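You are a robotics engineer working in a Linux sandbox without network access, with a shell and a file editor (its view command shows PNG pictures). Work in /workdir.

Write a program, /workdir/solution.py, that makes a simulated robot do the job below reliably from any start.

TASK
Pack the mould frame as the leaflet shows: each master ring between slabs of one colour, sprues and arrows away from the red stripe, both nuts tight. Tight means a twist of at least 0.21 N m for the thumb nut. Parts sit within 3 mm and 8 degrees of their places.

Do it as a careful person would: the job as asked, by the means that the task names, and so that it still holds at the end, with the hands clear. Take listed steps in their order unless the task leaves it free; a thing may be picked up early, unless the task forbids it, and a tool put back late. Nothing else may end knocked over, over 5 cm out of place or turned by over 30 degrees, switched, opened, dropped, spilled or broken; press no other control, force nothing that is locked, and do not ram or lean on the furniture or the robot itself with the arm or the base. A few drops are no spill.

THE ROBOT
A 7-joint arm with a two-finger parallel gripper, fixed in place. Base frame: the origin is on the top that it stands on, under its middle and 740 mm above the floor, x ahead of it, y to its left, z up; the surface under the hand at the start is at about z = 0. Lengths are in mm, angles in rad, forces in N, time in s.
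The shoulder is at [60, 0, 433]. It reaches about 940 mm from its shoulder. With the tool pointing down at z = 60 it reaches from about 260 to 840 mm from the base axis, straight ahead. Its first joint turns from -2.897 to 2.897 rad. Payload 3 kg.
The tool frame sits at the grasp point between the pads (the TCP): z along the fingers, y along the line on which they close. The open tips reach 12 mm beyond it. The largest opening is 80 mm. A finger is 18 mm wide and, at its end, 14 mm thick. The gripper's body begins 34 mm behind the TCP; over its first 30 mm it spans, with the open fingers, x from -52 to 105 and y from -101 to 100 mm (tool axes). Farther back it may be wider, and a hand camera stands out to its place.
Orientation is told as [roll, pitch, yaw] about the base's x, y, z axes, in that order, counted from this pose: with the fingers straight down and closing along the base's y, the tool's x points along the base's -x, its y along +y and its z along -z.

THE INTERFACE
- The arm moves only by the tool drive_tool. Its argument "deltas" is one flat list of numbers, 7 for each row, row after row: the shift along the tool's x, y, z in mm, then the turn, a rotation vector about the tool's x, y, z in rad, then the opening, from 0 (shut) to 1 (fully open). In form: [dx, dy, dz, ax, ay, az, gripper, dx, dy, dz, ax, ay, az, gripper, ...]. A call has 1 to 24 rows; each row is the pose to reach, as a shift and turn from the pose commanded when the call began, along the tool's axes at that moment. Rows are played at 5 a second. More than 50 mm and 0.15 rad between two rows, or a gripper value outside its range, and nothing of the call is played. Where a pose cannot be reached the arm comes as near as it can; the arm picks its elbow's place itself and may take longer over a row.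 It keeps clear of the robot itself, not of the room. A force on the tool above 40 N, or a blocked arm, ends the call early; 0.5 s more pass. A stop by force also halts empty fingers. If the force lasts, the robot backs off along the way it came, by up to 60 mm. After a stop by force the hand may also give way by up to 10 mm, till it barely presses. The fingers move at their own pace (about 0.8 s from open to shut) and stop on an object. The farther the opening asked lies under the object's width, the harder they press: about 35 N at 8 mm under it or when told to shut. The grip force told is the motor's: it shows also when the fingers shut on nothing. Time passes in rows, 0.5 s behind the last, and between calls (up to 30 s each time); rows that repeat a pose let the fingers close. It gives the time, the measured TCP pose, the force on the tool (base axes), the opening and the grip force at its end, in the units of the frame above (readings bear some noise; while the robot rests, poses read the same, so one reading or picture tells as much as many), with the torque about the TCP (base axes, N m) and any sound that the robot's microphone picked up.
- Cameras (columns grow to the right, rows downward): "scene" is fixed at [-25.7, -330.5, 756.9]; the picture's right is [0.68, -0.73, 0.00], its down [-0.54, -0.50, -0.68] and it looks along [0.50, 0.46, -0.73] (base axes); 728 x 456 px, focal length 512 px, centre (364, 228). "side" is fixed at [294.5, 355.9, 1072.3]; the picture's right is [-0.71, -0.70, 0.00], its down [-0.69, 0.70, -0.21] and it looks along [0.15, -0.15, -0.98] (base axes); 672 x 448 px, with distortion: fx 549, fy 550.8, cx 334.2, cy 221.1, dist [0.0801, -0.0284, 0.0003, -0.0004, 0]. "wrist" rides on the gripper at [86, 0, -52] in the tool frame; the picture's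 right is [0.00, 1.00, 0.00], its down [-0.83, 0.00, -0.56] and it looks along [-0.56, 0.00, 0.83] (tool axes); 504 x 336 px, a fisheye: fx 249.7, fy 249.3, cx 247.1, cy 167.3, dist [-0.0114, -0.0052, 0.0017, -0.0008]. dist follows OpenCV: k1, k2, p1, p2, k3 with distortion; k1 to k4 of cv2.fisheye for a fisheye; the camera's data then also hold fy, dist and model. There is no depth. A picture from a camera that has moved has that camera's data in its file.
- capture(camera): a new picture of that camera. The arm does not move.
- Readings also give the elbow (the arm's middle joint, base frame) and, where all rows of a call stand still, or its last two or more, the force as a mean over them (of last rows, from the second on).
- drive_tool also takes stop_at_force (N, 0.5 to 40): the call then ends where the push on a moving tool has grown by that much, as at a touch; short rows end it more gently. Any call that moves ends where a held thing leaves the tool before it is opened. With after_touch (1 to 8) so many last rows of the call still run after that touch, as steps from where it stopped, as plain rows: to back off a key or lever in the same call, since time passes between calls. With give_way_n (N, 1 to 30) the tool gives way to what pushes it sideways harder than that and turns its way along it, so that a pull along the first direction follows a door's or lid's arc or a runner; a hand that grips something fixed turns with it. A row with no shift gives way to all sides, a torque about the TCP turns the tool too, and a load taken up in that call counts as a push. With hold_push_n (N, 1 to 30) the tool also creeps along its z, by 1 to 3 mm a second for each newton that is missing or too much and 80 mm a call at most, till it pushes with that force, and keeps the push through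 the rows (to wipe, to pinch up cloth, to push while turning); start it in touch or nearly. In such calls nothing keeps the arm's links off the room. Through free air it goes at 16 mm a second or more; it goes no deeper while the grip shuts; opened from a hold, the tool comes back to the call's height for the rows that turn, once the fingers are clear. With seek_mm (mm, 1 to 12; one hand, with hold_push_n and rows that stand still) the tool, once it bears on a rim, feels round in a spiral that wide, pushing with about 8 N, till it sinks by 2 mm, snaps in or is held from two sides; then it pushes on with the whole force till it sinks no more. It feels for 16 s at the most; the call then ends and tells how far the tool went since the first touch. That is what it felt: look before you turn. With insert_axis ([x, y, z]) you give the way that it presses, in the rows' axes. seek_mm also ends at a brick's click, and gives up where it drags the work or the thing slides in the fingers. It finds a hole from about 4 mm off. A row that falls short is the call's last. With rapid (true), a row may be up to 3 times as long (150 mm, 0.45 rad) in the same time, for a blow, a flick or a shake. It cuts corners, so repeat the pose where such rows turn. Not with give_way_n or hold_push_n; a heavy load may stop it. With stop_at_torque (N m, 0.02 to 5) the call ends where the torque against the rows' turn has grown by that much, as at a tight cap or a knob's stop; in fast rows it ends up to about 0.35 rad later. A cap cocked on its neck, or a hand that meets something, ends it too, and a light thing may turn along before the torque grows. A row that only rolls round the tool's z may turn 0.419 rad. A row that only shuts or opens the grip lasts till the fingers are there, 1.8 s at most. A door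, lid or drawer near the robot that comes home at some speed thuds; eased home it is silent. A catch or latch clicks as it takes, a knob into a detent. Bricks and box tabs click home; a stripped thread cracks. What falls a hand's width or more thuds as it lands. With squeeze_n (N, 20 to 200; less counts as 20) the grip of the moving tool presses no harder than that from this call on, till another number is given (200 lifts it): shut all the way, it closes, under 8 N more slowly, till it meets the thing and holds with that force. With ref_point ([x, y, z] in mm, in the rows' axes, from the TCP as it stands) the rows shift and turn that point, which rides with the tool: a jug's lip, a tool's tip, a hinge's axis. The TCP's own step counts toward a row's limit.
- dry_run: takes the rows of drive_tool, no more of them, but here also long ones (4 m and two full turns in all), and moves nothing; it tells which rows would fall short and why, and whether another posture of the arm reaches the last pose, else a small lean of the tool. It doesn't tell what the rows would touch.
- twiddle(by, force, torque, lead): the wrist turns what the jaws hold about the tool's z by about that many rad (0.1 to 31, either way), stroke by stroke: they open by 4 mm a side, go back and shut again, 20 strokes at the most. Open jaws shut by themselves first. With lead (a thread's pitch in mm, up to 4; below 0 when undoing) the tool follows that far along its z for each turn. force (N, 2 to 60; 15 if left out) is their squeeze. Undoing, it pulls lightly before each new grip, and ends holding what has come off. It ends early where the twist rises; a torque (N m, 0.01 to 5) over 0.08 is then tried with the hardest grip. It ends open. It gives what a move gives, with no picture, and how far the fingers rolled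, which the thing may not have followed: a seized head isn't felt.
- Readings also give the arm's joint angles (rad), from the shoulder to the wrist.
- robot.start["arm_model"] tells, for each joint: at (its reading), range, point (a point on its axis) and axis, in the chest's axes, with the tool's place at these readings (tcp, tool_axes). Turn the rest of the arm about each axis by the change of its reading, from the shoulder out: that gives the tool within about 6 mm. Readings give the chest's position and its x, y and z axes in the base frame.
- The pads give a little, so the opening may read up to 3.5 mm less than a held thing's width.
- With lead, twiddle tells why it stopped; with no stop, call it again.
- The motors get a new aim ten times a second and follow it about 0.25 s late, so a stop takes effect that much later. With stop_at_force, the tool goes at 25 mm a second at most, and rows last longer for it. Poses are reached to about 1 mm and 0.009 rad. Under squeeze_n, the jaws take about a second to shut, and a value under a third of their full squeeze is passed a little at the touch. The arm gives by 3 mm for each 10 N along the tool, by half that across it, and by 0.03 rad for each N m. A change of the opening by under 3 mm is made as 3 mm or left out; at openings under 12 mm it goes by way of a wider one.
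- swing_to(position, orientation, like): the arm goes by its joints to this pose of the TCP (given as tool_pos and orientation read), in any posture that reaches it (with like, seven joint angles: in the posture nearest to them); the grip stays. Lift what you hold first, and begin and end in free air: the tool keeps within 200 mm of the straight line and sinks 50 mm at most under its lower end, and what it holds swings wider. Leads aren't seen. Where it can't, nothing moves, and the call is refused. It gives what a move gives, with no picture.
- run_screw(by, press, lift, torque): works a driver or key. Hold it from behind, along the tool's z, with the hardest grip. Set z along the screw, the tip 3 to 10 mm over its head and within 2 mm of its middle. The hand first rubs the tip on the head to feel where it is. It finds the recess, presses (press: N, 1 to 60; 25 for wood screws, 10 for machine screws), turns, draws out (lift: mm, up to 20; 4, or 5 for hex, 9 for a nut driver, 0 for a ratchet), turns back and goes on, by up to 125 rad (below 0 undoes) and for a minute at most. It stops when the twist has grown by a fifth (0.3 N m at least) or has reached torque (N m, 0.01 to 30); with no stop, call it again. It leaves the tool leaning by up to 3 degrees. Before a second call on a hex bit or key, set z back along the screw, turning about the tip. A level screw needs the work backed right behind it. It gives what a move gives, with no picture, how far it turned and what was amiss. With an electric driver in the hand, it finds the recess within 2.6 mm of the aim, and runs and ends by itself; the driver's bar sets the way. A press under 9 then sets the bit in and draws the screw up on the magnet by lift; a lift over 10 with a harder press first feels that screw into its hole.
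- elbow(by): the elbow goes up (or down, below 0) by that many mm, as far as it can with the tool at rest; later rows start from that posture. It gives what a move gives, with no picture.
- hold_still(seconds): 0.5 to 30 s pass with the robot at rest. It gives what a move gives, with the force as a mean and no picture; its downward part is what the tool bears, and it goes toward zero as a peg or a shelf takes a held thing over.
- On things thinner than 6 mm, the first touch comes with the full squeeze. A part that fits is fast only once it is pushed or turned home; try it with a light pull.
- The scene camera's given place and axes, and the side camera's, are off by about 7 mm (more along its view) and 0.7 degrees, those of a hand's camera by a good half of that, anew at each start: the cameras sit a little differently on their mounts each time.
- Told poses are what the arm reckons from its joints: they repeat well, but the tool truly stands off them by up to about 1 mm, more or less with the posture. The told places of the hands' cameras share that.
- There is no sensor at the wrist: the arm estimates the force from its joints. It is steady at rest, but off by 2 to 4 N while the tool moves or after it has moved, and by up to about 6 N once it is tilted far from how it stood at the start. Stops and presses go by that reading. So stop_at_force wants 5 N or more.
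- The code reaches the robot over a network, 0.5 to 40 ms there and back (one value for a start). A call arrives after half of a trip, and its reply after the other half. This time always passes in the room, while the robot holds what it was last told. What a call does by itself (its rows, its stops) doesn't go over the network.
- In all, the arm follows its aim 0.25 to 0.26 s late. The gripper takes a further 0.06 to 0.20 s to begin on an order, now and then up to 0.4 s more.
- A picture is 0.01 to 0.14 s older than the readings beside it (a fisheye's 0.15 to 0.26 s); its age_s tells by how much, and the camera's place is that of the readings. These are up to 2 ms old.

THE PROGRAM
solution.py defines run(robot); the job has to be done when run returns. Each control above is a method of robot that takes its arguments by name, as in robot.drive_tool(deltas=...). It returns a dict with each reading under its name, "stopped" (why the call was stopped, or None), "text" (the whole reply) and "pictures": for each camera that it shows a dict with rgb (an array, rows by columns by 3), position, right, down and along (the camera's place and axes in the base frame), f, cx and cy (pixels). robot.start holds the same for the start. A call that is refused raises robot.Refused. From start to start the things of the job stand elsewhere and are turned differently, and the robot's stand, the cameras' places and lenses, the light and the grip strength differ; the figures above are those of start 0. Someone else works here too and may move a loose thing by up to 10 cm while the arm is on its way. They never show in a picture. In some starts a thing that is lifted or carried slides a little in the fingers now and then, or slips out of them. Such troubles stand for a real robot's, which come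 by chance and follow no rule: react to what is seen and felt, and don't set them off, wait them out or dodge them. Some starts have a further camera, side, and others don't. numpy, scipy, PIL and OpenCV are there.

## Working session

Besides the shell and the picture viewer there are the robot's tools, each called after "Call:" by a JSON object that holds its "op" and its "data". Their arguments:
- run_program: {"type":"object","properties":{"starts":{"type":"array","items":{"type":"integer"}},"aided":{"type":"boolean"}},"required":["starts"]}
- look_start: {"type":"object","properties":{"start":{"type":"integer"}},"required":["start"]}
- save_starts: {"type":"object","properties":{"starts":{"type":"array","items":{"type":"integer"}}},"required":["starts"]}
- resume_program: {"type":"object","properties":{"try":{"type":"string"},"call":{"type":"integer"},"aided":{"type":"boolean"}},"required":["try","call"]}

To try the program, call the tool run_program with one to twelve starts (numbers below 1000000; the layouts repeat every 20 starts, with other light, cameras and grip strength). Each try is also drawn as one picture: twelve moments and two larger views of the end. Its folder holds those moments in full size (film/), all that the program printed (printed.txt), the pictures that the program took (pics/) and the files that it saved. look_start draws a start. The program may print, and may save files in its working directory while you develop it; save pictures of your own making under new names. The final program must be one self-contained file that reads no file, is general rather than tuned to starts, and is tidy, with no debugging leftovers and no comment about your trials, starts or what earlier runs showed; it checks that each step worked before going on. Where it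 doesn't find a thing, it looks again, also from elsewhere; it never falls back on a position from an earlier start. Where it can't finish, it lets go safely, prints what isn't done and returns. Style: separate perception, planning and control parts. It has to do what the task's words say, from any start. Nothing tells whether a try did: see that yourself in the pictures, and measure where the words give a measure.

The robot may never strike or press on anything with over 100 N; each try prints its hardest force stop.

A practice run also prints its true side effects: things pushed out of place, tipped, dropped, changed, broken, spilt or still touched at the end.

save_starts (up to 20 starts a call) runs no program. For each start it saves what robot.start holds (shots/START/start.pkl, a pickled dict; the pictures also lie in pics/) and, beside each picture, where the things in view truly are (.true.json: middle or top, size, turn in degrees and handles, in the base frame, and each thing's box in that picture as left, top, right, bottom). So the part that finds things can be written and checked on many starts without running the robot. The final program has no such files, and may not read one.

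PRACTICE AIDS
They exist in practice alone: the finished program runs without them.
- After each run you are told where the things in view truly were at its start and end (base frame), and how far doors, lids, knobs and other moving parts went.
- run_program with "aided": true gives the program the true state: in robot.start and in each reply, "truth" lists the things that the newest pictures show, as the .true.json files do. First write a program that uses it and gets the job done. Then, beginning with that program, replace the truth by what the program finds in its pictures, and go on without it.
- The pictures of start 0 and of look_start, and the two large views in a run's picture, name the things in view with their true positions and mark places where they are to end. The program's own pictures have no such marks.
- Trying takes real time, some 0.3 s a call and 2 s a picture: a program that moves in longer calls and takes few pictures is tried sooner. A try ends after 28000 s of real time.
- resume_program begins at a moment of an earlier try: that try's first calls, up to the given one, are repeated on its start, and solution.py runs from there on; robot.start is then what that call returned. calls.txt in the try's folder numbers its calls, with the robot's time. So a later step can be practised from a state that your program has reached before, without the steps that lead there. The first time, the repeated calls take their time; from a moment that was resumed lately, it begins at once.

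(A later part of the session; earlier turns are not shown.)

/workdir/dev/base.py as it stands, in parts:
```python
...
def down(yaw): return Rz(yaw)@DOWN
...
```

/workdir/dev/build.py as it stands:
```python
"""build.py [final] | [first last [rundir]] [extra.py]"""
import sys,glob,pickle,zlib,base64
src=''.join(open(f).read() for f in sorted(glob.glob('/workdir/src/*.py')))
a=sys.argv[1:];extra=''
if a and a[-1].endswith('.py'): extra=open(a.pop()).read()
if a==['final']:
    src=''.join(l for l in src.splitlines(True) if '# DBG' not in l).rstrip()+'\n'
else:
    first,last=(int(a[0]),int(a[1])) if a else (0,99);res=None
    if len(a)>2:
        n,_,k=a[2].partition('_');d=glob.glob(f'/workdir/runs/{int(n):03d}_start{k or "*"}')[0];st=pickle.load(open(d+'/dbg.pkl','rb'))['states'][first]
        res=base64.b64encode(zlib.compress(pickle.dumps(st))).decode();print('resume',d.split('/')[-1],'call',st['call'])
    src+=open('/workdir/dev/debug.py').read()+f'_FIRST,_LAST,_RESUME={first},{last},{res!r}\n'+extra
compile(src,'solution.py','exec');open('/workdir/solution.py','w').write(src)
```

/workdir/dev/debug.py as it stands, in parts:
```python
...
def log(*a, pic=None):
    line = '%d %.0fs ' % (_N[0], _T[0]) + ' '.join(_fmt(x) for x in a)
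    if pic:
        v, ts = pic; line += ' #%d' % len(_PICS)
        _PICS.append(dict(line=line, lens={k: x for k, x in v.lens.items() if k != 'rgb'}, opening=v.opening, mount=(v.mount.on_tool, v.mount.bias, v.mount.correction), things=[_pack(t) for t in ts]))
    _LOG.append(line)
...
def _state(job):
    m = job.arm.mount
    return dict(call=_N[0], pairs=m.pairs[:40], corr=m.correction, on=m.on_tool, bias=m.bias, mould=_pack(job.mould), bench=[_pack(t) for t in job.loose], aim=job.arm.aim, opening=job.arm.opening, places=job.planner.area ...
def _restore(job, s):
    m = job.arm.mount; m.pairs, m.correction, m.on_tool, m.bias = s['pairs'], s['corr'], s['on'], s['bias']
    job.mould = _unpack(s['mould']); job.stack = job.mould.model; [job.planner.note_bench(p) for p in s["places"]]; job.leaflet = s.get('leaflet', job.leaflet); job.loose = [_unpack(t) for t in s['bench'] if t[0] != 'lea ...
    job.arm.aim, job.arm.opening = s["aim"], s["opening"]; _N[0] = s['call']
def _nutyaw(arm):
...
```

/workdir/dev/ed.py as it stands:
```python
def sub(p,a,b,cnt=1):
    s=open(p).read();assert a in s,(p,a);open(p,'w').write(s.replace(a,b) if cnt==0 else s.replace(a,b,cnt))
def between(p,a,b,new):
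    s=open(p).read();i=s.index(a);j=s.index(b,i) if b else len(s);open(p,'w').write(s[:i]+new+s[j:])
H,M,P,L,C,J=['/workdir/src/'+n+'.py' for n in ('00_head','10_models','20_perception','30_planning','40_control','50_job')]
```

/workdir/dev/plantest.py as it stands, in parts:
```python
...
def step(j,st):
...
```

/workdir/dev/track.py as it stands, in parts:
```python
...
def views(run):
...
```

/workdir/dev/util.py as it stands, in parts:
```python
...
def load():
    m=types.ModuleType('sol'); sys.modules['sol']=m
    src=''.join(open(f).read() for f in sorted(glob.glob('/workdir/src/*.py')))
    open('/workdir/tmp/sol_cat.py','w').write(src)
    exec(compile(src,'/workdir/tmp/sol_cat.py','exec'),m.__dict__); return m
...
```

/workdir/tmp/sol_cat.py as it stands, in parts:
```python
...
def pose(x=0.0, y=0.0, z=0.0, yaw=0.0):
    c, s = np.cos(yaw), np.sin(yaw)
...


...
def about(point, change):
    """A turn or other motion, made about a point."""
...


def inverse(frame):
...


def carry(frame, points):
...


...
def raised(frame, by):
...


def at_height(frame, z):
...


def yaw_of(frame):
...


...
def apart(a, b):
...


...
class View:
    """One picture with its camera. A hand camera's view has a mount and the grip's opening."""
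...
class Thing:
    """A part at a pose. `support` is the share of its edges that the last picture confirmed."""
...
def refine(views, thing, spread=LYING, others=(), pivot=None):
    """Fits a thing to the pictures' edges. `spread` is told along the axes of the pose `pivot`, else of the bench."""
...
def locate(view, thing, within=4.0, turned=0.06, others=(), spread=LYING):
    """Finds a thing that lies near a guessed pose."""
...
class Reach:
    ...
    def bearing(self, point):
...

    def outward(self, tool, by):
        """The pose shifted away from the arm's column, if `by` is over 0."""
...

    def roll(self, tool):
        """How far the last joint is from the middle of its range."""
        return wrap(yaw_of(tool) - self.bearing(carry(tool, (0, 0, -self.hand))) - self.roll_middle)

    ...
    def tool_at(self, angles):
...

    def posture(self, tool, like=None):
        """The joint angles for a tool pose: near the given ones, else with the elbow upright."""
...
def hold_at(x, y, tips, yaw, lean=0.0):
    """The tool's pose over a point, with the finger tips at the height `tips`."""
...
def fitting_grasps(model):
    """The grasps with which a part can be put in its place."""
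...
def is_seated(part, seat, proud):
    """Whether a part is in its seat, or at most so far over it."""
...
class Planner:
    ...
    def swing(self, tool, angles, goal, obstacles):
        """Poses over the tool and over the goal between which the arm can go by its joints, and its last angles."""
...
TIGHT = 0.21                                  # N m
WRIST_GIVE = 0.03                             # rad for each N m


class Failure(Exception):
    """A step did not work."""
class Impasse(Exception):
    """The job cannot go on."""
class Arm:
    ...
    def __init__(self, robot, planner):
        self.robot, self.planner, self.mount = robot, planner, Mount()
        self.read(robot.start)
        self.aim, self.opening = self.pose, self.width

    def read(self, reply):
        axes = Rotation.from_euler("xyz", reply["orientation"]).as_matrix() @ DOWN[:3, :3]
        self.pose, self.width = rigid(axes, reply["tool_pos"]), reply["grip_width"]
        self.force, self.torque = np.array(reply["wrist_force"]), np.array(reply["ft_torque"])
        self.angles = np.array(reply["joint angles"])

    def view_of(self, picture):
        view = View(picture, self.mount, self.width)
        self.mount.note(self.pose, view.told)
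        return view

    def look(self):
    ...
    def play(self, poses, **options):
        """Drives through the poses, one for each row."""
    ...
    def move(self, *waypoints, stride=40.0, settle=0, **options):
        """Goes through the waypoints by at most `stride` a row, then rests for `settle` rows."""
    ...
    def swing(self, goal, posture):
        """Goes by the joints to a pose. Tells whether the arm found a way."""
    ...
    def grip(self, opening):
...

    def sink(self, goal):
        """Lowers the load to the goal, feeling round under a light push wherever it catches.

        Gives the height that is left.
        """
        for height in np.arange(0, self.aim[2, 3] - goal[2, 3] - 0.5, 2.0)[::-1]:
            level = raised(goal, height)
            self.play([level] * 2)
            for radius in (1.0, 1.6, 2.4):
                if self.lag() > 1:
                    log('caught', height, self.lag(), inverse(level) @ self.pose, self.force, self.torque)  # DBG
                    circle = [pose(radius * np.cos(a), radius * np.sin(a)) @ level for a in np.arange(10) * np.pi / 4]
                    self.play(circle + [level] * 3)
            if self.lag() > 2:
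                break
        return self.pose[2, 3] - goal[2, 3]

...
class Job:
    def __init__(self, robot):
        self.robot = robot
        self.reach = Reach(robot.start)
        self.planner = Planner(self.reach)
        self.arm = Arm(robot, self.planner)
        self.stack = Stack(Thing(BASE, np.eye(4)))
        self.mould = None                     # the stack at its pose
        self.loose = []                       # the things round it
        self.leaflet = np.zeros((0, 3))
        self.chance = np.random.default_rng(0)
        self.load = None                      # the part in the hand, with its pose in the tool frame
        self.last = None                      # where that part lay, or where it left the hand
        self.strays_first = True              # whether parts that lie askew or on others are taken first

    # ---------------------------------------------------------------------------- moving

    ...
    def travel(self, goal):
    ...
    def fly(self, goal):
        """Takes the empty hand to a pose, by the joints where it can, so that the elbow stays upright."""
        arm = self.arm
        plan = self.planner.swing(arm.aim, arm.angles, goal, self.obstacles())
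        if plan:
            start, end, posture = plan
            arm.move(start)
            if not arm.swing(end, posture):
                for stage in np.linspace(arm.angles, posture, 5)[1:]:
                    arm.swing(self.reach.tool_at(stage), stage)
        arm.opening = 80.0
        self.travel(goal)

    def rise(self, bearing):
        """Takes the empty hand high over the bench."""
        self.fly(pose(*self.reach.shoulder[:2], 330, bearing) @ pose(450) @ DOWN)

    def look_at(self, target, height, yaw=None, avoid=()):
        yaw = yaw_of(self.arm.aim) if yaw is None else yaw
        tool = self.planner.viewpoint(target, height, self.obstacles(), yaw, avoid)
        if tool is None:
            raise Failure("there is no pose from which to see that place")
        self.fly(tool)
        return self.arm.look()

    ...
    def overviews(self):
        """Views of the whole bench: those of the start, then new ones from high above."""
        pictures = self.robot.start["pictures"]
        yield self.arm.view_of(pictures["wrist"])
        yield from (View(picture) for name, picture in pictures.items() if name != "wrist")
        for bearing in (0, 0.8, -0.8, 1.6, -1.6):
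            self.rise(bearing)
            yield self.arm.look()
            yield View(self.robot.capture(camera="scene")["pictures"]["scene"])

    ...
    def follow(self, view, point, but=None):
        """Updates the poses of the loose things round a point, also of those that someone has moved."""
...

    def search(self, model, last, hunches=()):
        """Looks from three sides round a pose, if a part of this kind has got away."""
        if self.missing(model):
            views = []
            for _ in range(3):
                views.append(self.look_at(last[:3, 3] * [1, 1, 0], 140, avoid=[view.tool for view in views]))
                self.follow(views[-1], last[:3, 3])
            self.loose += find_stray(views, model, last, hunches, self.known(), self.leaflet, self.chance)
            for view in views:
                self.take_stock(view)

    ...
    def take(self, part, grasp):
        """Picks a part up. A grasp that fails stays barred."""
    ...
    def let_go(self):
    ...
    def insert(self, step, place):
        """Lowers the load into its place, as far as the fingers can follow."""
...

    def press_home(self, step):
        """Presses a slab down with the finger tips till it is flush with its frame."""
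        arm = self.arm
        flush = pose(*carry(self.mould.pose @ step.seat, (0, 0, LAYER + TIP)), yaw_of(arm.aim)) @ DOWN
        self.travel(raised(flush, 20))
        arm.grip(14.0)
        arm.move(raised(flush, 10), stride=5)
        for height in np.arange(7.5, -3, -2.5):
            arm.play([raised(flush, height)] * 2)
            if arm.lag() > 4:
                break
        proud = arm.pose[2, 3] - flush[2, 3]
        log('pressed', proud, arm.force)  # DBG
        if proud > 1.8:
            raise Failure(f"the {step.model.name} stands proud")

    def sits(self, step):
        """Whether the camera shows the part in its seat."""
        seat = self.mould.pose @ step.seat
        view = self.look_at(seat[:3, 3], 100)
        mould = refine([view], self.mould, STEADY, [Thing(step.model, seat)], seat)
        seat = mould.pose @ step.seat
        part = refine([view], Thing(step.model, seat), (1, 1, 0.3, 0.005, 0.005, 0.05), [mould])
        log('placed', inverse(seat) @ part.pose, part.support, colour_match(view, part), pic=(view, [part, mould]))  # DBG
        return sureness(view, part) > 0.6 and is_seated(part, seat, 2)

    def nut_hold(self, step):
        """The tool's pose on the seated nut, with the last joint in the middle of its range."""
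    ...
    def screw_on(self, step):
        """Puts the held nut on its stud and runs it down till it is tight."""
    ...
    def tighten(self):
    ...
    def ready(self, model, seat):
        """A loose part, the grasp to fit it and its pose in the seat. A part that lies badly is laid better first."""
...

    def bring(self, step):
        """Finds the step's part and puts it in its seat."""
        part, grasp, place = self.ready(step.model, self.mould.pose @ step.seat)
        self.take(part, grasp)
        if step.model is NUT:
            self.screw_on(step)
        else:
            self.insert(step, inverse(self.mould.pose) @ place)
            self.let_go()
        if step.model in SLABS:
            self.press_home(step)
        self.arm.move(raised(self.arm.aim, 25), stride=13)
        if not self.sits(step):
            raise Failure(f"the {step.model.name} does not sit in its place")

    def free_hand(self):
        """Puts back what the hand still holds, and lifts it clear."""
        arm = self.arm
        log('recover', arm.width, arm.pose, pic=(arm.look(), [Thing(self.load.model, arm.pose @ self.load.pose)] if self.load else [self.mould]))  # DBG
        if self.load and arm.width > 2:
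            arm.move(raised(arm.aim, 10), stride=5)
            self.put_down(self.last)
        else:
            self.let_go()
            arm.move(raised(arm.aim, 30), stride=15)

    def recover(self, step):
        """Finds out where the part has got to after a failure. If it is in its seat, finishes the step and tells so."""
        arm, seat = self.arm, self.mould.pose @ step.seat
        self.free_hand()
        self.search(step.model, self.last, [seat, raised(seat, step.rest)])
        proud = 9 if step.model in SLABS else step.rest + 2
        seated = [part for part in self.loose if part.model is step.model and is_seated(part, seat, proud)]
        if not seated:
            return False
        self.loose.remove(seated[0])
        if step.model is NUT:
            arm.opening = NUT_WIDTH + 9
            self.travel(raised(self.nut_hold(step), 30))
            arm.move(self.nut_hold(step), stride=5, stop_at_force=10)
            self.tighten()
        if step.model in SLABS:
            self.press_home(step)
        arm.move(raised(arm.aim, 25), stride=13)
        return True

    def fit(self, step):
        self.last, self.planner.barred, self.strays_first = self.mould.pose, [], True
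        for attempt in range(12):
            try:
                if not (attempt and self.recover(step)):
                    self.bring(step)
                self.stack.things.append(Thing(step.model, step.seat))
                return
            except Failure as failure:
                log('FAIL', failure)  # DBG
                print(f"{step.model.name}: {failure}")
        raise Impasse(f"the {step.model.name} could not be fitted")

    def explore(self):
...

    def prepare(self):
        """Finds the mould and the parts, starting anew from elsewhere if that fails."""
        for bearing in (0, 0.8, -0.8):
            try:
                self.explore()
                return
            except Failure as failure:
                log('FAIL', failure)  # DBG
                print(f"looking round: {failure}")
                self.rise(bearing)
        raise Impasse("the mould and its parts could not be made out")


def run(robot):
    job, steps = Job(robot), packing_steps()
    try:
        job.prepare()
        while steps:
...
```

```bash
cd /workdir && python3 - <<'E'
import pickle,glob,numpy as np,cv2
ims=[]
for k in range(68,469,20):
    try: s=pickle.load(open(f'shots/{k}/start.pkl','rb'))
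    except Exception: continue
    print(k,s['tool_pos'],s['joint angles'],s['elbow'],s['pictures']['scene']['position'])
    for n in ('scene','side'):
        if n in s['pictures']:
            im=cv2.resize(np.ascontiguousarray(s['pictures'][n]['rgb'][...,::-1]),(256,168),interpolation=cv2.INTER_AREA);cv2.putText(im,f'{k}{n}',(3,14),0,.45,(0,255,255));ims.append(im)
while len(ims)%6: ims.append(ims[0]*0)
cv2.imwrite('tmp/a.png',np.vstack([np.hstack(ims[i:i+6]) for i in range(0,len(ims),6)]))
E
```

```text
68 [88.9, 416.5, 324.1] [1.229, -0.234, 0.279, 2.628, 0.094, 0.738, 1.431] [40.2, 11.0, 759.1] [212.9 -79.2 899.6]
88 [236.4, 466.1, 328.4] [1.189, -0.005, 0.021, 2.363, 0.0, 0.782, 1.21] [89.2, 76.0, 748.8] [397.  499.7 546.8]
128 [388.7, 291.0, 287.1] [0.656, -0.08, 0.07, 2.588, 0.009, 0.634, 0.716] [101.1, 39.1, 755.0] [ 52.3 499.  706.6]
148 [484.0, 280.3, 293.4] [0.555, 0.087, 0.03, 2.353, -0.003, 0.702, 0.585] [151.9, 60.2, 740.9] [ 318.2 -259.6  686.8]
168 [257.0, 334.9, 309.0] [1.005, -0.279, 0.037, 2.73, 0.016, 0.691, 1.028] [53.1, -5.0, 760.1] [-255.2  863.2  873. ]
188 [509.7, 231.0, 290.4] [0.476, 0.086, -0.002, 2.365, 0.0, 0.691, 0.473] [157.2, 50.0, 741.0] [396.  647.8 707.7]
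208 [78.5, 475.4, 319.1] [1.353, -0.051, 0.18, 2.447, 0.012, 0.745, 1.522] [59.9, 66.9, 752.9] [337.6 -57.4 883.3]
228 [323.0, 371.5, 246.0] [0.948, 0.063, 0.007, 2.55, -0.003, 0.527, 0.956] [119.1, 82.9, 743.1] [ 53.2 500.5 546.9]
248 [498.3, 255.3, 302.1] [0.518, 0.068, 0.009, 2.353, 0.0, 0.723, 0.527] [150.0, 52.1, 743.0] [-154.1   -8.2  853.1]
268 [118.8, 401.1, 272.1] [1.344, -0.133, 0.084, 2.702, 0.021, 0.572, 1.41] [62.1, 40.0, 756.9] [ 285.4 -304.9  637.8]
288 [423.7, 157.1, 297.8] [0.393, -0.227, 0.016, 2.716, 0.005, 0.653, 0.403] [68.0, 5.0, 759.0] [ 251.6 -186.2  800.3]
308 [364.7, 295.6, 287.5] [0.703, -0.122, 0.07, 2.634, 0.014, 0.628, 0.759] [89.1, 32.1, 757.0] [-266.3  870.7  861.7]
328 [272.1, 378.3, 344.6] [1.042, -0.218, 0.017, 2.559, 0.005, 0.801, 1.056] [65.0, 11.1, 758.9] [-231.8  845.4  896.2]
348 [-87.0, 387.1, 284.6] [1.307, -0.176, 0.649, 2.665, 0.182, 0.625, 1.801] [13.9, 22.1, 756.0] [-254.9  850.   880.7]
368 [-16.1, 498.4, 243.0] [2.147, 0.202, -0.412, 2.384, 0.15, 0.576, 1.616] [12.9, 133.1, 727.1] [ 526.4 -183.9  687.9]
388 [-86.5, 324.9, 320.0] [0.904, -0.892, 1.152, 2.742, 0.923, 1.094, 1.312] [-138.2, -130.1, 658.3] [ 344.7 -226.   732. ]
408 [333.5, 293.1, 248.7] [0.799, -0.077, 0.021, 2.724, 0.003, 0.496, 0.819] [99.0, 43.1, 754.1] [-218.2   16.9  871. ]
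428 [454.2, 279.2, 256.0] [0.585, 0.106, 0.031, 2.452, -0.005, 0.585, 0.623] [155.0, 65.8, 738.9] [ 443.5 -585.   799.7]
448 [452.2, 329.5, 347.6] [0.693, 0.002, 0.007, 2.299, -0.002, 0.841, 0.7] [123.9, 53.0, 748.9] [ 239.8 -166.1  817.6]
468 [-3.0, 551.3, 259.0] [2.11, 0.297, -0.426, 2.199, 0.195, 0.679, 1.548] [4.9, 157.9, 713.2] [ 501.5 -193.2 1188.5]
```

View /workdir/tmp/a.png

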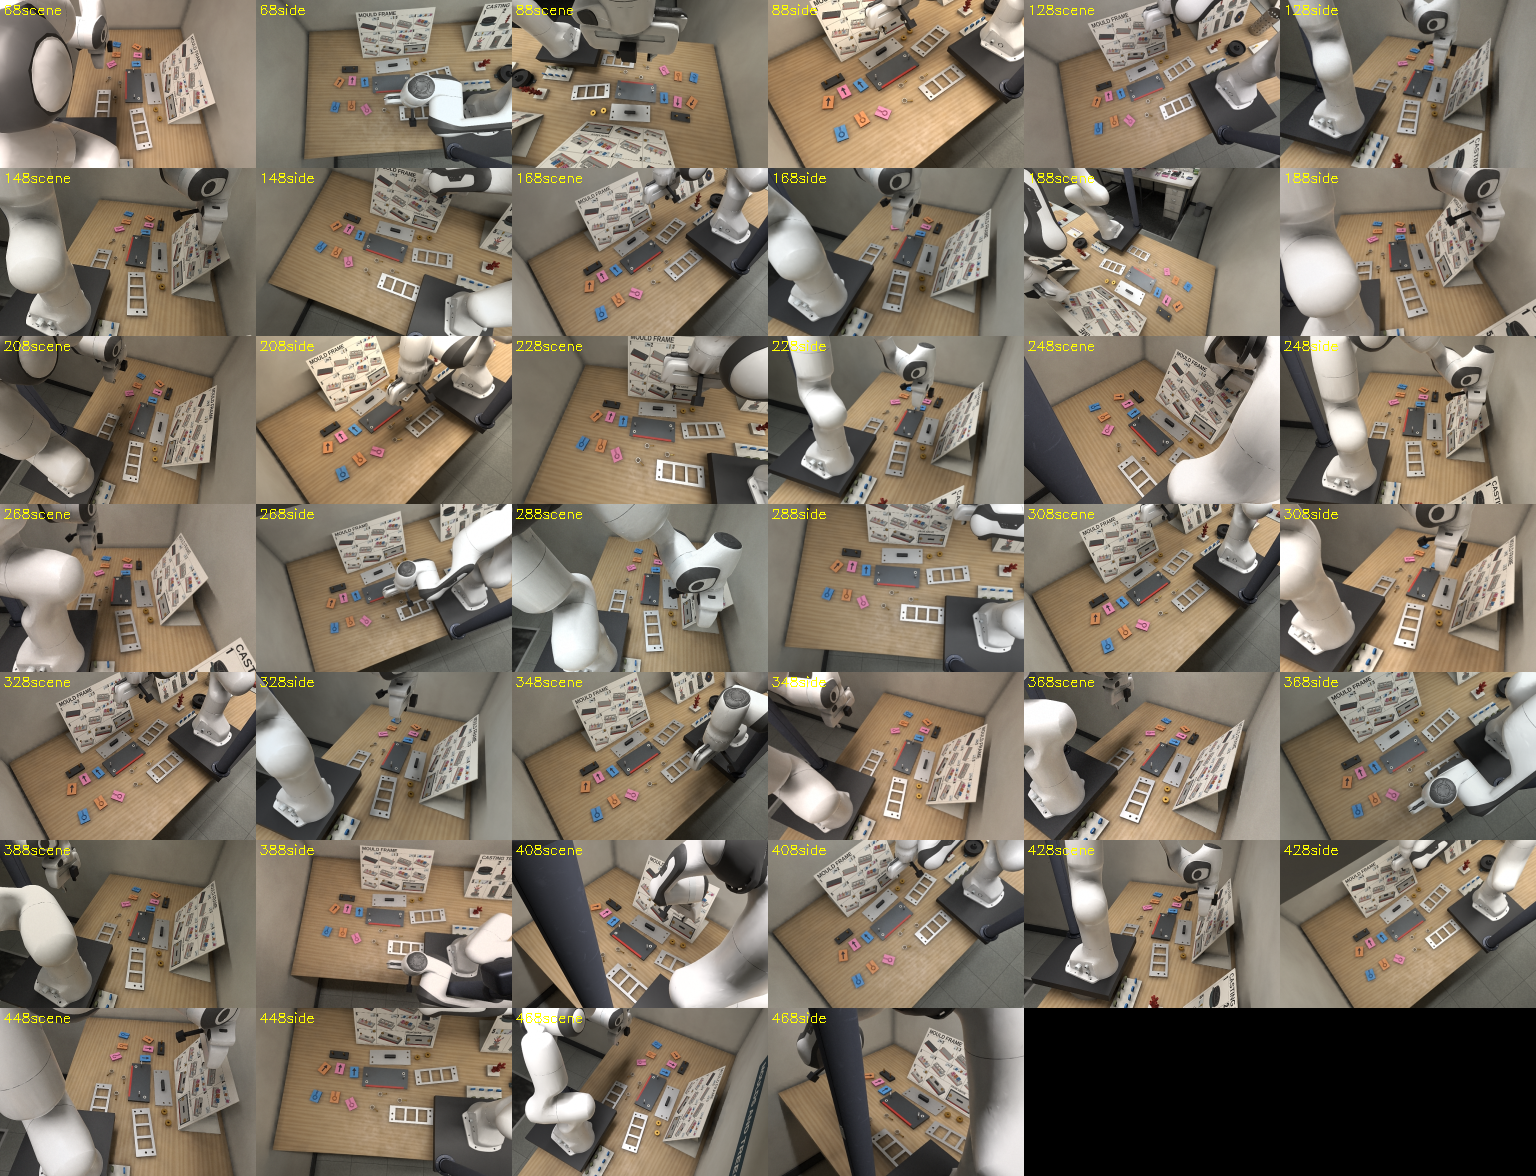

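```bash
cd /workdir
cat > solution.py <<'E'
import numpy as np
def show(n,d): print(n,d.get('tool_pos'),d.get('joint angles'),d.get('elbow'),d['stopped'],[l for l in d['text'].split('\n') if not l.startswith(('time','tool_pos','orient','wrist','ft_','grip','joint','elbow:','chest'))])
def run(robot):
    x,y,z=robot.start['tool_pos'];b0=np.arctan2(y,x-60)
    for b in b0+np.arange(0,5.1,0.5):
        try: show('swing %.1f'%b,robot.swing_to(position=[60+480*np.cos(b),480*np.sin(b),400],orientation=[0,0,float((b-b0+np.pi)%(2*np.pi)-np.pi)]))
        except robot.Refused as e: print('refused',b,e)
        try: show('goal',robot.swing_to(position=[227,461.8,290],orientation=[0,0,0],like=[1.22,0.05,0,2.42,0,0.68,1.21]));break
        except robot.Refused as e: pass
E
```

```text
(no output)
```

Call:
{"op": "run_program", "data": {"starts": [388], "aided": true}}

```text
start 388: the program ran to its end; ended at 13 s after 10 calls; force stops 0; side effects: none; picture: runs/046_start388/film.png
truly, at the start (base frame, mm): guide pin middle [358.0, 749.0, 23.0], turned 88.0 degrees; guide pin middle [355.0, 689.0, 23.0], turned 88.0 degrees; window frame middle [54.0, 315.0, 6.0], turned -90.0 degrees; window frame middle [275.0, 192.0, 6.0], turned -80.0 degrees; pink rubber bed middle [91.0, 626.0, 6.0], turned -60.0 degrees; pink rubber cover middle [279.0, 706.0, 6.0], turned -96.0 degrees; master ring middle [75.0, 506.0, 5.0], turned 146.0 degrees; orange rubber bed middle [121.0, 714.0, 6.0], turned -93.0 degrees; orange rubber cover middle [274.0, 787.0, 6.0], turned -124.0 degrees; master ring middle [155.0, 468.0, 5.0], turned -171.0 degrees; blue rubber bed middle [120.0, 813.0, 6.0], turned -105.0 degrees; blue rubber cover middle [265.0,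 628.0, 6.0], turned -87.0 degrees; master ring middle [128.0, 364.0, 5.0], turned -176.0 degrees; press plate middle [364.0, 442.0, 14.0], turned -87.0 degrees; thumb nut middle [371.0, 294.0, 8.0], turned 89.0 degrees; thumb nut middle [388.0, 240.0, 8.0], turned 77.0 degrees
truly, at the end (base frame, mm): guide pin middle [358.0, 749.0, 23.0], turned 88.0 degrees; guide pin middle [355.0, 689.0, 23.0], turned 88.0 degrees; window frame middle [54.0, 315.0, 6.0], turned -90.0 degrees; window frame middle [275.0, 192.0, 6.0], turned -80.0 degrees; pink rubber bed middle [91.0, 626.0, 6.0], turned -60.0 degrees; pink rubber cover middle [279.0, 706.0, 6.0], turned -96.0 degrees; master ring middle [75.0, 506.0, 5.0], turned 146.0 degrees; orange rubber bed middle [121.0, 714.0, 6.0], turned -93.0 degrees; orange rubber cover middle [274.0, 787.0, 6.0], turned -124.0 degrees; master ring middle [155.0, 468.0, 5.0], turned -171.0 degrees; blue rubber bed middle [120.0, 813.0, 6.0], turned -105.0 degrees; blue rubber cover middle [265.0, 628.0, 6.0], turned -87.0 degrees; master ring middle [128.0, 364.0, 5.0], turned -176.0 degrees; press plate middle [364.0, 442.0, 14.0], turned -87.0 degrees; thumb nut middle [371.0, 294.0, 8.0], turned 89.0 degrees; thumb nut middle [388.0, 240.0, 8.0], turned 77.0 degrees
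swing 2.0 [-136.9, 437.3, 399.4] [0.394, -1.145, 1.272, 2.251, 1.058, 1.517, 1.236] [-227.0, -34.0, 586.0] None []
swing 2.5 [-323.3, 289.2, 400.2] [0.965, -0.949, 1.292, 2.267, 0.922, 1.365, 1.323] [-144.1, -155.0, 635.1] None []
swing 3.0 [-414.6, 70.1, 399.7] [1.468, -0.941, 1.29, 2.271, 0.92, 1.361, 1.316] [-44.1, -232.9, 638.1] None []
swing 3.5 [-390.3, -166.3, 400.4] [1.95, -0.993, 1.288, 2.264, 0.955, 1.398, 1.297] [80.0, -264.2, 625.0] None []
swing 4.0 [-255.5, -361.9, 400.5] [2.334, -1.307, 1.241, 2.234, 1.157, 1.655, 1.18] [210.0, -269.0, 540.9] None []
goal [227.1, 461.7, 290.5] [1.332, 0.051, -0.108, 2.414, 0.009, 0.679, 1.213] [91.9, 93.1, 745.0] None []
```

```bash
cd /workdir; grep -n "^def \|^class " src/20_perception.py; sed -n '/^class Thing/,/^def colour_match/p' src/20_perception.py | head -230
```

```text
10:class Mount:
28:class View:
116:def sample(image, pixels, how=cv2.INTER_LINEAR):
122:class Thing:
175:def in_sight(view, place, rows, screens):
185:def visible_edges(view, thing, others=()):
194:class Matches:
229:def solve(errors, weights, start, spread, scale):
248:def refine(views, thing, spread=LYING, others=(), pivot=None):
265:def edge_merit(slopes, pixels, normals):
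273:def colour_merit(view, colours, in_camera, fill):
280:def best_of(view, thing, places, others=()):
292:def locate(view, thing, within=4.0, turned=0.06, others=(), spread=LYING):
303:def colour_plan(model, points):
313:def guesses(view, model, middle, radius, count, known=(), foot=0.0):
344:def colour_match(view, thing):
363:def is_there(view, thing):
368:def sureness(view, thing):
373:def alike(things, model):
377:def look_alikes(model):
384:def detect(view, model, middle, radius, count=1, known=()):
395:def find_leaflet(view, base):
417:def find_in_hand(view, part, others):
428:class Traces:
514:def floors_under(point, known):
520:def settle(views, thing, known):
534:def find_stray(views, model, last, hunches, known, leaflet, chance):
552:def calibrate(mount, views, things):
class Thing:
    """A part at a pose. `support` is the share of its edges that the last picture confirmed."""

    def __init__(self, model, place, support=0.0):
        self.model, self.pose, self.support = model, place, support

    @property
    def points(self):
        return carry(self.pose, self.model.points)

    @property
    def middle(self):
        return carry(self.pose, (self.model.low + self.model.high) / 2)

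    @property
    def is_level(self):
        return tilt_of(self.pose) < 0.02

    @property
    def lies_flat(self):
        return self.is_level and self.pose[2, 3] < 1 and self.model is not PIN

    @property
    def has_heading(self):
        return self.model.period > 0 or np.sin(tilt_of(self.pose)) > 0.1

    def grounded(self):
        """The thing raised or lowered till it touches the bench."""
        foot = self.pose[2, 3] if self.is_level else self.points[:, 2].min()
        return Thing(self.model, raised(self.pose, -foot))

    def tipped(self, tilt):
        """The thing tipped about its middle, on or back the way it leans, to this tilt."""
        axis = unit(np.cross((0, 0, 1), self.pose[:3, 2]))
        return Thing(self.model, about(self.middle, turn(*axis * (tilt - tilt_of(self.pose)))) @ self.pose)

    def resting(self):
        """The thing on the bench, at the nearest tilt at which it can lie."""
        return self.tipped(self.model.nearest_rest(tilt_of(self.pose))).grounded()

    def turned_over(self):
        return Thing(self.model, self.pose @ pose(z=self.model.low[2] + self.model.high[2]) @ turn(y=np.pi))

    def plan_distance(self, points):
        return self.model.plan_distance(carry(inverse(self.pose), points))

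    def gap(self, points):
        """How far points lie, seen from above, outside the box round the thing."""
        back = pose(yaw=-yaw_of(self.pose))
        corners = carry(back @ self.pose, list(itertools.product(*zip(self.model.low, self.model.high))))[:, :2]
        return box_distance(carry(back, points)[..., :2], corners.min(axis=0), corners.max(axis=0))


def in_sight(view, place, rows, screens):
    """Those rows of points or edges, told in the frame `place`, that neither the hand nor the things hide."""
    rows = rows[view.shows(carry(place, rows[:, :3]))]
    for thing in screens:
        if apart(thing.pose, place) < thing.model.radius + np.abs(rows).max(initial=0) + 70:
            back = inverse(thing.pose)
            rows = rows[~thing.model.hides(carry(back @ place, rows[:, :3]), carry(back, view.camera[:3, 3]))]
    return rows


def visible_edges(view, thing, others=()):
    """The thing's edges (own frame) that the view shows, with their pixels and normals there."""
    edges = thing.model.edges(carry(inverse(thing.pose), view.camera[:3, 3]))
    edges = in_sight(view, thing.pose, edges, (thing, *others))
    pixels = view.project(carry(thing.pose, edges[:, :3]))
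    along = unit(view.project(carry(thing.pose, edges[:, :3] + 0.2 * edges[:, 3:])) - pixels)
    return edges[:, :3], pixels, along[:, ::-1] * [1, -1]


class Matches:
    """The picture's edges, to a fraction of a pixel, that lie within `reach` of a thing's."""

    def __init__(self, view, thing, reach, others=()):
        points, pixels, normals = visible_edges(view, thing, others)
        self.view, self.expected = view, len(points)
        offsets, strength = self.search(view, pixels, normals, reach) if len(points) else np.zeros((2, 0))
        found = strength > 3.5
        self.points, self.normals = points[found], normals[found]
        self.pixels = (pixels + offsets[:, None] * normals)[found]
        self.weights = np.minimum(strength[found] / 14, 1)

    @staticmethod
    def search(view, pixels, normals, reach):
        steps = np.arange(-reach - 1, reach + 1.01, 0.5)
        lines = pixels[:, None] + steps[:, None] * normals[:, None]
        along = (normals[:, ::-1] * [1, -1])[:, None]
        profile = np.mean([sample(view.image, lines + k * along, cv2.INTER_CUBIC) for k in (-1.2, 0, 1.2)], axis=0)
        slope = np.linalg.norm(profile[:, 2:] - profile[:, :-2], axis=2)
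        peaks = (slope[:, 1:-1] > slope[:, :-2]) & (slope[:, 1:-1] >= slope[:, 2:])
        merit = slope[:, 1:-1] * peaks * np.exp(-(steps[2:-2] / reach) ** 2)
        row, best = np.arange(len(pixels)), merit.argmax(axis=1) + 1
        a, b, c = (slope[row, best + k] for k in (-1, 0, 1))
        offsets = steps[best + 1] + np.clip(0.25 * (a - c) / np.minimum(a - 2 * b + c, -1e-6), -0.5, 0.5)
        return offsets, b * peaks.any(axis=1)

    def errors(self, in_camera):
        """Pixel errors if the thing has this pose in the camera's frame."""
        return ((self.view.pixels(carry(in_camera, self.points)) - self.pixels) * self.normals).sum(axis=1)

    def confirmed(self, place):
        close = np.abs(self.errors(inverse(self.view.camera) @ place)) < 0.8
        return np.sqrt(self.weights[close]).sum()


def solve(errors, weights, start, spread, scale):
    """Robust least squares. `spread` is each unknown's likely size; 0 holds it fixed."""
    x, free = start.copy(), np.flatnonzero(spread)
    spread = np.asarray(spread, float)[free]
    for _ in range(3):
        now = errors(x)
        slopes = np.array([(errors(x + 1e-4 * np.eye(len(x))[k]) - now) * 1e4 for k in free]).T
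        change = np.zeros(len(free))
        for _ in range(4):
            trust = weights / (1 + ((now + slopes @ change) / scale) ** 2) / 0.6 ** 2
            change = -np.linalg.solve(slopes.T @ (trust[:, None] * slopes) + np.diag(spread ** -2),
                                      slopes.T @ (trust * now) + x[free] / spread ** 2)
        x[free] += change
    return x


LYING, ANYHOW = (20, 20, 0, 0, 0, 0.5), (3, 3, 3, 0.2, 0.2, 0.2)


def refine(views, thing, spread=LYING, others=(), pivot=None):
    """Fits a thing to the pictures' edges. `spread` is told along the axes of the pose `pivot`, else of the bench."""
    pivot = pose(*thing.pose[:3, 3]) if pivot is None else pivot
    before, after = [inverse(view.camera) @ pivot for view in views], inverse(pivot) @ thing.pose
    step, place = np.zeros(6), thing.pose
    spread = np.multiply(spread, [1, 1, 1, 1, 1, thing.has_heading])
    for reach in (3, 2, 1.5):
        sights = [Matches(view, Thing(thing.model, place), reach, others) for view in views]
        weights = np.hstack([matches.weights for matches in sights])
        if len(weights) < 8:
            return Thing(thing.model, thing.pose)
        step = solve(lambda s: np.hstack([m.errors(eye @ motion(s) @ after) for m, eye in zip(sights, before)]),
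                     weights, step, spread, reach / 4)
        place = pivot @ motion(step) @ after
    return Thing(thing.model, place, sum(m.confirmed(place) for m in sights) / max(sum(m.expected for m in sights), 20))


def edge_merit(slopes, pixels, normals):
    """For each row of pixels, how well the picture has edges with these normals there (0 to 1)."""
    (xx, xy, yy), (nx, ny) = np.moveaxis(sample(slopes, pixels), -1, 0), np.moveaxis(normals, -1, 0)
    across = np.maximum(nx * nx * xx + 2 * nx * ny * xy + ny * ny * yy, 0)
    slope = np.maximum(np.sqrt(across) - np.sqrt(np.maximum(xx + yy - across, 0)), 0)
    return (slope / (slope + 8)).mean(axis=1)


def colour_merit(view, colours, in_camera, fill):
    """For each pose in the camera's frame, the share of a part's points that lie on their colour."""
    shares = [sample(colours[colour], view.pixels(carry_each(in_camera, points))).mean(axis=1)
              for colour, points in fill.items() if len(points)]
    return sum(shares) / len(fill)


def best_of(view, thing, places, others=()):
    """Of poses near the thing's, the one whose edges and colours lie best on the picture's."""
    points, _, normals = visible_edges(view, thing, others)
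    if len(points) < 8:
        return thing
    local, every = inverse(view.camera) @ np.array(places), len(points) // 130 + 1
    fill = {colour: in_sight(view, thing.pose, spots, others) for colour, spots in thing.model.fill.items()}
    merit = edge_merit(view.slopes, view.pixels(carry_each(local, points[::every])), normals[::every])
    merit += colour_merit(view, view.colours, local, fill) / 2
    return Thing(thing.model, places[int(merit.argmax())])


def locate(view, thing, within=4.0, turned=0.06, others=(), spread=LYING):
    """Finds a thing that lies near a guessed pose."""
    grain = max(1.6 * np.linalg.norm(view.camera[:3, 3] - thing.pose[:3, 3]) / view.lens["f"], within / 8)
    shifts = np.linspace(-within, within, 2 * int(np.ceil(within / grain)) + 1)
    count = int(np.ceil(turned * thing.model.radius / grain / 1.5)) if thing.has_heading else 0
    yaws = np.linspace(-turned, turned, 2 * count + 1) if count else [0]
    places = [about(thing.pose[:3, 3], pose(x, y, 0, yaw)) @ thing.pose
              for x, y, yaw in itertools.product(shifts, shifts, yaws)]
    return refine([view], best_of(view, thing, places, others), spread, others)


def colour_plan(model, points):
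    """For each colour, which points (own frame) have it when the part is seen from above."""
    plan = {}
    for body in model.bodies:
        plan[body.colour] = plan.get(body.colour, False) | (body.plan_distance(points) < 0)
    for shape, colour in model.paint:
        plan[colour] = shape.distance(points) < 0
    return plan


def guesses(view, model, middle, radius, count, known=(), foot=0.0):
    """Poses round `middle` at which the picture has the part's colours, the best first."""
    cell = float(np.clip(model.radius / 30, 1.2, 3))
    ground = grid(radius + model.radius, cell, foot + model.level) + [*middle[:2], 0]
    pixels, seen = view.project(ground), view.shows(ground)
    patch = grid(model.radius + 10, cell)
    maps = {colour: sample(view.colours[colour], pixels) * seen for colour in colour_plan(model, patch)}
    period = np.pi if model in SLABS else model.period
    yaws = np.arange(0, period, 4 * cell / model.radius) if period else [0.0]
    merit, turns = np.full(seen.shape, -1, np.float32), np.zeros(seen.shape)
    for yaw in yaws:
        points = carry(pose(yaw=-yaw), patch)
        gap = model.plan_distance(points)
        around = (gap > 3) & (gap < 10)
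        scores = [cv2.filter2D(maps[colour], -1, (area / area.sum() - around / around.sum()).astype(np.float32),
                               borderType=cv2.BORDER_CONSTANT) for colour, area in colour_plan(model, points).items()]
        score = (np.mean(scores, axis=0) + np.min(scores, axis=0)) / 2
        turns[score > merit] = yaw
        merit = np.maximum(merit, score)
    for thing in known:
        merit[thing.plan_distance(ground) < 3] = -1
        merit[np.linalg.norm(ground[..., :2] - thing.pose[:2, 3], axis=-1) < 20] = -1
    merit[np.linalg.norm(ground[..., :2] - middle[:2], axis=-1) > radius] = -1
    found = []
    while len(found) < count and merit.max() > 0.2:
        best = np.unravel_index(merit.argmax(), merit.shape)
        found.append(pose(*ground[best][:2], foot, turns[best]))
        merit[np.linalg.norm(ground - ground[best], axis=-1) < 1.7 * model.high[:2].min()] = -1
    return found


def colour_match(view, thing):
```

```bash
cd /workdir && for d in runs/03[5-8]_* runs/042_start115; do [ -f $d/log.txt ] && echo $d $(grep " pressed " $d/log.txt | awk '{print $4}'); done | awk 'NF>4' | head -40; echo; cat runs/03[5-8]_*/log.txt | grep " align " | sed 's/.*mould \[//; s/[]|]/ /g' | python3 -c "
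import sys,numpy as np
a=np.array([[float(x) for x in l.split()[:7]] for l in sys.stdin]);print(len(a),a.std(0).round(2),abs(a).max(0),np.percentile(np.hypot(a[:,0],a[:,1]),[50,90,99,100]),np.percentile(a[:,6],[0,1,10,50]))"
```

```text
runs/042_start115 -0.08 -0.18 0.02 -0.08 -0.38 -0.28

7 [0.28 0.28 0.3  2.32 1.05 1.64 0.1 ] [0.54 0.44 0.73 4.   3.   3.   0.87] [0.48373546 0.53788215 0.5450926  0.54589376] [0.54  0.543 0.57  0.62 ]
```

```bash
cd /workdir && cp -r src tmp/src_v7 && cat > tmp/e.py <<'E'
import sys;sys.path.insert(0,'dev')
from ed import *
sub(C,'''        self.aim, self.opening = self.pose, self.width

''','''        self.aim, self.opening = self.pose, self.width
        self.first_view = self.view_of(robot.start["pictures"]["wrist"])

''')
sub(C,'''    def sink(self, goal):''','''    def rub(self, level, radius):
        """Circles round a pose, and comes to rest in it."""
        circle = [pose(radius * np.cos(a), radius * np.sin(a)) @ level for a in np.arange(10) * np.pi / 4]
        self.play(circle + [level] * 3)

    def sink(self, goal):''')
sub(C,'''            for radius in (1.0, 1.6, 2.4):
''','''            for radius in RUBS:
''')
sub(C,'''                    circle = [pose(radius * np.cos(a), radius * np.sin(a)) @ level for a in np.arange(10) * np.pi / 4]
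                    self.play(circle + [level] * 3)
''','''                    self.rub(level, radius)
''')
sub(C,'''WRIST_GIVE = 0.03                             # rad for each N m
''','''WRIST_GIVE = 0.03                             # rad for each N m
RUBS = (1.0, 1.6, 2.4)                        # the radii with which a part that has caught feels for its way
''')
sub(L,'''    def roll(self, tool):
        """How far the last joint''','''    def aloft(self, bearing):
        """An easy pose high over the bench."""
        return pose(*self.shoulder[:2], 340, bearing) @ pose(450) @ DOWN

    def roll(self, tool):
        """How far the last joint''')
sub(J,'''            if not arm.swing(end, posture):
                for stage in np.linspace(arm.angles, posture, 5)[1:]:
                    arm.swing(self.reach.tool_at(stage), stage)
''','''            arm.swing(end, posture)
''')
between(J,'    def rise(self, bearing):','    def look_at(','''    def unhook(self):
        """Frees an arm that lies round the mast on its stand: the hand goes round the back till it finds a way."""
        arm, reach = self.arm, self.reach
        first = at_height(reach.outward(arm.aim, 480 - reach.radius(arm.aim[:, 3])), 400)
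        front = at_height(reach.aloft(0), 400)
        for turned in np.arange(0, 4.5, 0.5):
            stage = about(reach.shoulder, pose(yaw=turned)) @ first
            arm.swing(stage, reach.posture(stage, arm.angles))
            if arm.swing(front, reach.posture(front)):
                return

''')
sub(J,'''        pictures = self.robot.start["pictures"]
        yield self.arm.view_of(pictures["wrist"])
        yield from (View(picture) for name, picture in pictures.items() if name != "wrist")
''','''        yield self.arm.first_view
        yield from (View(picture) for name, picture in self.robot.start["pictures"].items() if name != "wrist")
''')
sub(J,'''            self.rise(bearing)
            yield self.arm.look()''','''            self.fly(self.reach.aloft(bearing))
            yield self.arm.look()''')
between(J,'    def prepare(self):','def run(robot):','''    def prepare(self):
        """Finds the mould and the parts, starting anew from elsewhere if that fails."""
        for attempt in range(4):
            try:
                if self.arm.is_twisted:
                    self.unhook()
                if attempt:
                    self.fly(self.reach.aloft(0.8 * (attempt - 2)))
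                self.explore()
                return
            except Failure as failure:
                log('FAIL', failure)  # DBG
                print(f"looking round: {failure}")
        raise Impasse("the mould and its parts could not be made out")


''')
sub(C,'''    def view_of(self, picture):''','''    @property
    def is_twisted(self):
        """Whether the elbow lies far over to one side."""
        return abs(self.angles[1] * self.angles[2]) > 0.5

    def view_of(self, picture):''')
sub(J,'''    def search(self, model, last, hunches=()):''','''    def follow_mould(self, views):
        """Updates the base plate's pose if the views show that it has slid."""
        fits = [refine(views, locate(view, self.mould, 6, 0.05, self.loose), others=self.loose) for view in views]
        moved = max(fits, key=lambda fit: fit.support)
        still = refine(views, self.mould, np.divide(STEADY, 100), self.loose)
        log('mould', inverse(self.mould.pose) @ moved.pose, moved.support, still.support)  # DBG
        if moved.support > max(0.5, still.support + 0.2):
            self.mould.pose = moved.pose

    def search(self, model, last, hunches=()):''')
sub(J,'''                self.follow(views[-1], last[:3, 3])
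''','''                self.follow(views[-1], last[:3, 3])
            if apart(last, self.mould.pose) < BASE.radius:
                self.follow_mould(views)
''')
between(J,'    def press_home(self, step):','    def sits(self, step):','''    def press_on(self, point, opening):
        """Presses the finger tips on a point of the mould. Gives how much higher than that they meet it."""
        arm = self.arm
        flush = hold_at(*carry(self.mould.pose, point), yaw_of(arm.aim))
        self.travel(raised(flush, 28))
        arm.grip(opening)
        arm.move(raised(flush, 10), stride=6)
        for height in np.arange(7.5, -3, -2.5):
            arm.play([raised(flush, height)] * 2)
            if arm.lag() > 4:
                break
        log('pressed', arm.pose[2, 3] - flush[2, 3], arm.force)  # DBG
        proud = arm.pose[2, 3] - flush[2, 3]
        arm.move(raised(flush, 28), stride=15)
        return proud

    def press_home(self, step):
        """Presses a slab down till it is flush with its frame."""
        proud = self.press_on(carry(step.seat, (0, 0, LAYER)), 14.0)
        if proud > 1.8:
            raise Failure(f"the {step.model.name} stands proud")
        self.flush_readings.append(proud)

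    def bed_down(self, step):
        """Feels whether both ends of the press plate are down, and rubs it off the pins' shoulders if not."""
        arm, plate = self.arm, Thing(PLATE, self.mould.pose @ step.seat)
        grasp = min(fitting_grasps(PLATE), key=lambda grasp: abs(self.reach.roll(plate.pose @ grasp.tool)))
        tool = plate.pose @ grasp.tool
        self.travel(raised(tool, 28))
        for radius in RUBS:
            ends = [self.press_on(carry(step.seat, (x, 0, PLATE_THICK)), 1.0) for x in (-64, 64)]
            if max(ends) < np.median(self.flush_readings) + 1.1:
                return
            arm.opening = grasp.opening
            arm.move(raised(tool, 28), stride=15, settle=3)
            arm.move(raised(tool, 1), stride=5, stop_at_force=10)
            arm.grip(0.0)
            arm.rub(raised(tool, -1.5), radius)
            log('rubbed', arm.lag(), arm.force, arm.width)  # DBG
            self.let_go()
            arm.move(raised(tool, 28), stride=15)

''')
between(J,'    def bring(self, step):','    def free_hand(self):','''    def finish(self, step):
        """Lifts the hand off a part in its seat, and makes sure that the part is right down."""
        self.arm.move(raised(self.arm.aim, 25), stride=13)
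        if step.model in SLABS:
            self.press_home(step)
        if step.model is PLATE:
            self.bed_down(step)

    def bring(self, step):
        """Finds the step's part and puts it in its seat."""
        part, grasp, place = self.ready(step.model, self.mould.pose @ step.seat)
        self.take(part, grasp)
        if step.model is NUT:
            self.screw_on(step)
        else:
            self.insert(step, inverse(self.mould.pose) @ place)
            self.let_go()
        self.finish(step)
        if not self.sits(step):
            raise Failure(f"the {step.model.name} does not sit in its place")

''')
between(J,'    def recover(self, step):','    def fit(self, step):','''    def recover(self, step):
        """Finds out where the part has got to after a failure. If it is in its seat, finishes the step and tells so."""
        self.free_hand()
        self.search(step.model, self.last, [raised(self.mould.pose @ step.seat, by) for by in (0, step.rest)])
        seat, proud = self.mould.pose @ step.seat, 9 if step.model in SLABS else step.rest + 2.8
        seated = [part for part in self.loose if part.model is step.model and is_seated(part, seat, proud)]
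        if not seated:
            return False
        self.loose.remove(seated[0])
        if step.model is NUT:
            self.arm.opening = NUT_WIDTH + 9
            self.travel(raised(self.nut_hold(step), 30))
            self.arm.move(self.nut_hold(step), stride=5, stop_at_force=10)
            self.tighten()
        self.finish(step)
        return True

''')
sub(J,'''        self.strays_first = True              # whether parts that lie askew or on others are taken first
''','''        self.strays_first = True              # whether parts that lie askew or on others are taken first
        self.flush_readings = []              # how proud the slabs that were flush felt
''')
E
python3 tmp/e.py && python3 - <<'E'
import sys;sys.path.insert(0,'/workdir/dev')
from ed import *
sub('/workdir/dev/debug.py',"leaflet=job.leaflet.astype(np.float32))","leaflet=job.leaflet.astype(np.float32), flush=list(job.flush_readings))")
sub('/workdir/dev/debug.py',"_N[0] = s['call']","_N[0] = s['call']; job.flush_readings = s.get('flush', [-0.1])")
E
python3 dev/build.py 13 15 42_115
```

```text
resume 042_start115 call 616
```

```bash
cd /workdir && python3 - <<'E'
import sys;sys.path.insert(0,'/workdir/dev')
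from ed import *
between(C,'    @property\n    def is_twisted','    def view_of(','')
sub(C,'''        self.angles = np.array(reply["joint angles"])
''','''        self.angles, self.elbow = np.array(reply["joint angles"]), np.array(reply["elbow"])
''')
sub(L,'''    def roll(self, tool):
        """How far the last joint''','''    def is_twisted(self, tool, elbow):
        """Whether the elbow lies far to one side of the line from the shoulder to the tool."""
        return self.radius(elbow) * abs(np.sin(self.bearing(elbow) - self.bearing(tool[:, 3]))) > 120

    def roll(self, tool):
        """How far the last joint''')
sub(J,'if self.arm.is_twisted:','if self.reach.is_twisted(self.arm.pose, self.arm.elbow):')
sub(J,'''        first = at_height(reach.outward(arm.aim, 480 - reach.radius(arm.aim[:, 3])), 400)
        front = at_height(reach.aloft(0), 400)
''','''        arm.move(at_height(arm.aim, 400))
        first, front = reach.outward(arm.aim, 480 - reach.radius(arm.aim[:, 3])), at_height(reach.aloft(0), 400)
''')
E
python3 dev/build.py 13 15 42_115
```

```text
resume 042_start115 call 616
```

Call:
{"op": "resume_program", "data": {"try": "042_start115", "call": 616, "aided": true}}

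```text
start 115: the program ran to its end; ended at 1241 s after 287 calls; force stops 0; side effects: none; picture: runs/047_start115/film.png
truly, at the start (base frame, mm): guide pin middle [769.0, 262.0, 23.0], turned 32.0 degrees; guide pin middle [718.0, 230.0, 23.0], turned 32.0 degrees; window frame middle [234.0, 37.0, 6.0], turned -135.0 degrees; window frame middle [343.0, -94.0, 6.0], turned -135.0 degrees; pink rubber bed middle [465.0, 365.0, 6.0], turned -115.0 degrees; pink rubber cover middle [688.0, 328.0, 6.0], turned -138.0 degrees; master ring middle [371.0, 265.0, 5.0], turned 130.0 degrees; orange rubber bed middle [619.0, 407.0, 6.0], turned -134.0 degrees; orange rubber cover middle [782.0, 401.0, 6.0], turned -128.0 degrees; master ring middle [503.0, 289.0, 5.0], turned 145.0 degrees; blue rubber bed middle [687.0, 455.0, 6.0], turned -105.0 degrees; blue rubber cover middle [614.0, 269.0, 6.0], turned -128.0 degrees; master ring middle [389.0, 203.0, 5.0], turned 137.0 degrees; press plate middle [593.0, 74.0, 14.0], turned -131.0 degrees; thumb nut middle [516.0, -53.0, 8.0], turned 45.0 degrees; thumb nut middle [430.0, -141.0, 8.0], turned 73.0 degrees
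truly, at the end (base frame, mm): guide pin middle [451.0, 65.0, 24.0], turned -71.0 degrees; guide pin middle [545.0, 241.0, 24.0], turned 40.0 degrees; window frame middle [498.0, 153.0, 32.0], turned -135.0 degrees; window frame middle [498.0, 153.0, 20.0], turned -135.0 degrees; pink rubber bed middle [539.0, 195.0, 20.0], turned -135.0 degrees; pink rubber cover middle [539.0, 195.0, 32.0], turned -135.0 degrees; master ring middle [543.0, 192.0, 26.0], turned -135.0 degrees; orange rubber bed middle [498.0, 153.0, 20.0], turned -135.0 degrees; orange rubber cover middle [498.0, 153.0, 32.0], turned -135.0 degrees; master ring middle [461.0, 109.0, 26.0], turned -135.0 degrees; blue rubber bed middle [457.0, 113.0, 20.0], turned -135.0 degrees; blue rubber cover middle [457.0, 113.0, 32.0], turned -135.0 degrees; master ring middle [501.0, 150.0, 26.0], turned -135.0 degrees; press plate middle [498.0, 154.0, 52.0], turned -135.0 degrees; thumb nut middle [430.0, 85.0, 52.0], turned -91.0 degrees; thumb nut middle [566.0, 221.0, 52.0], turned -66.0 degrees
```

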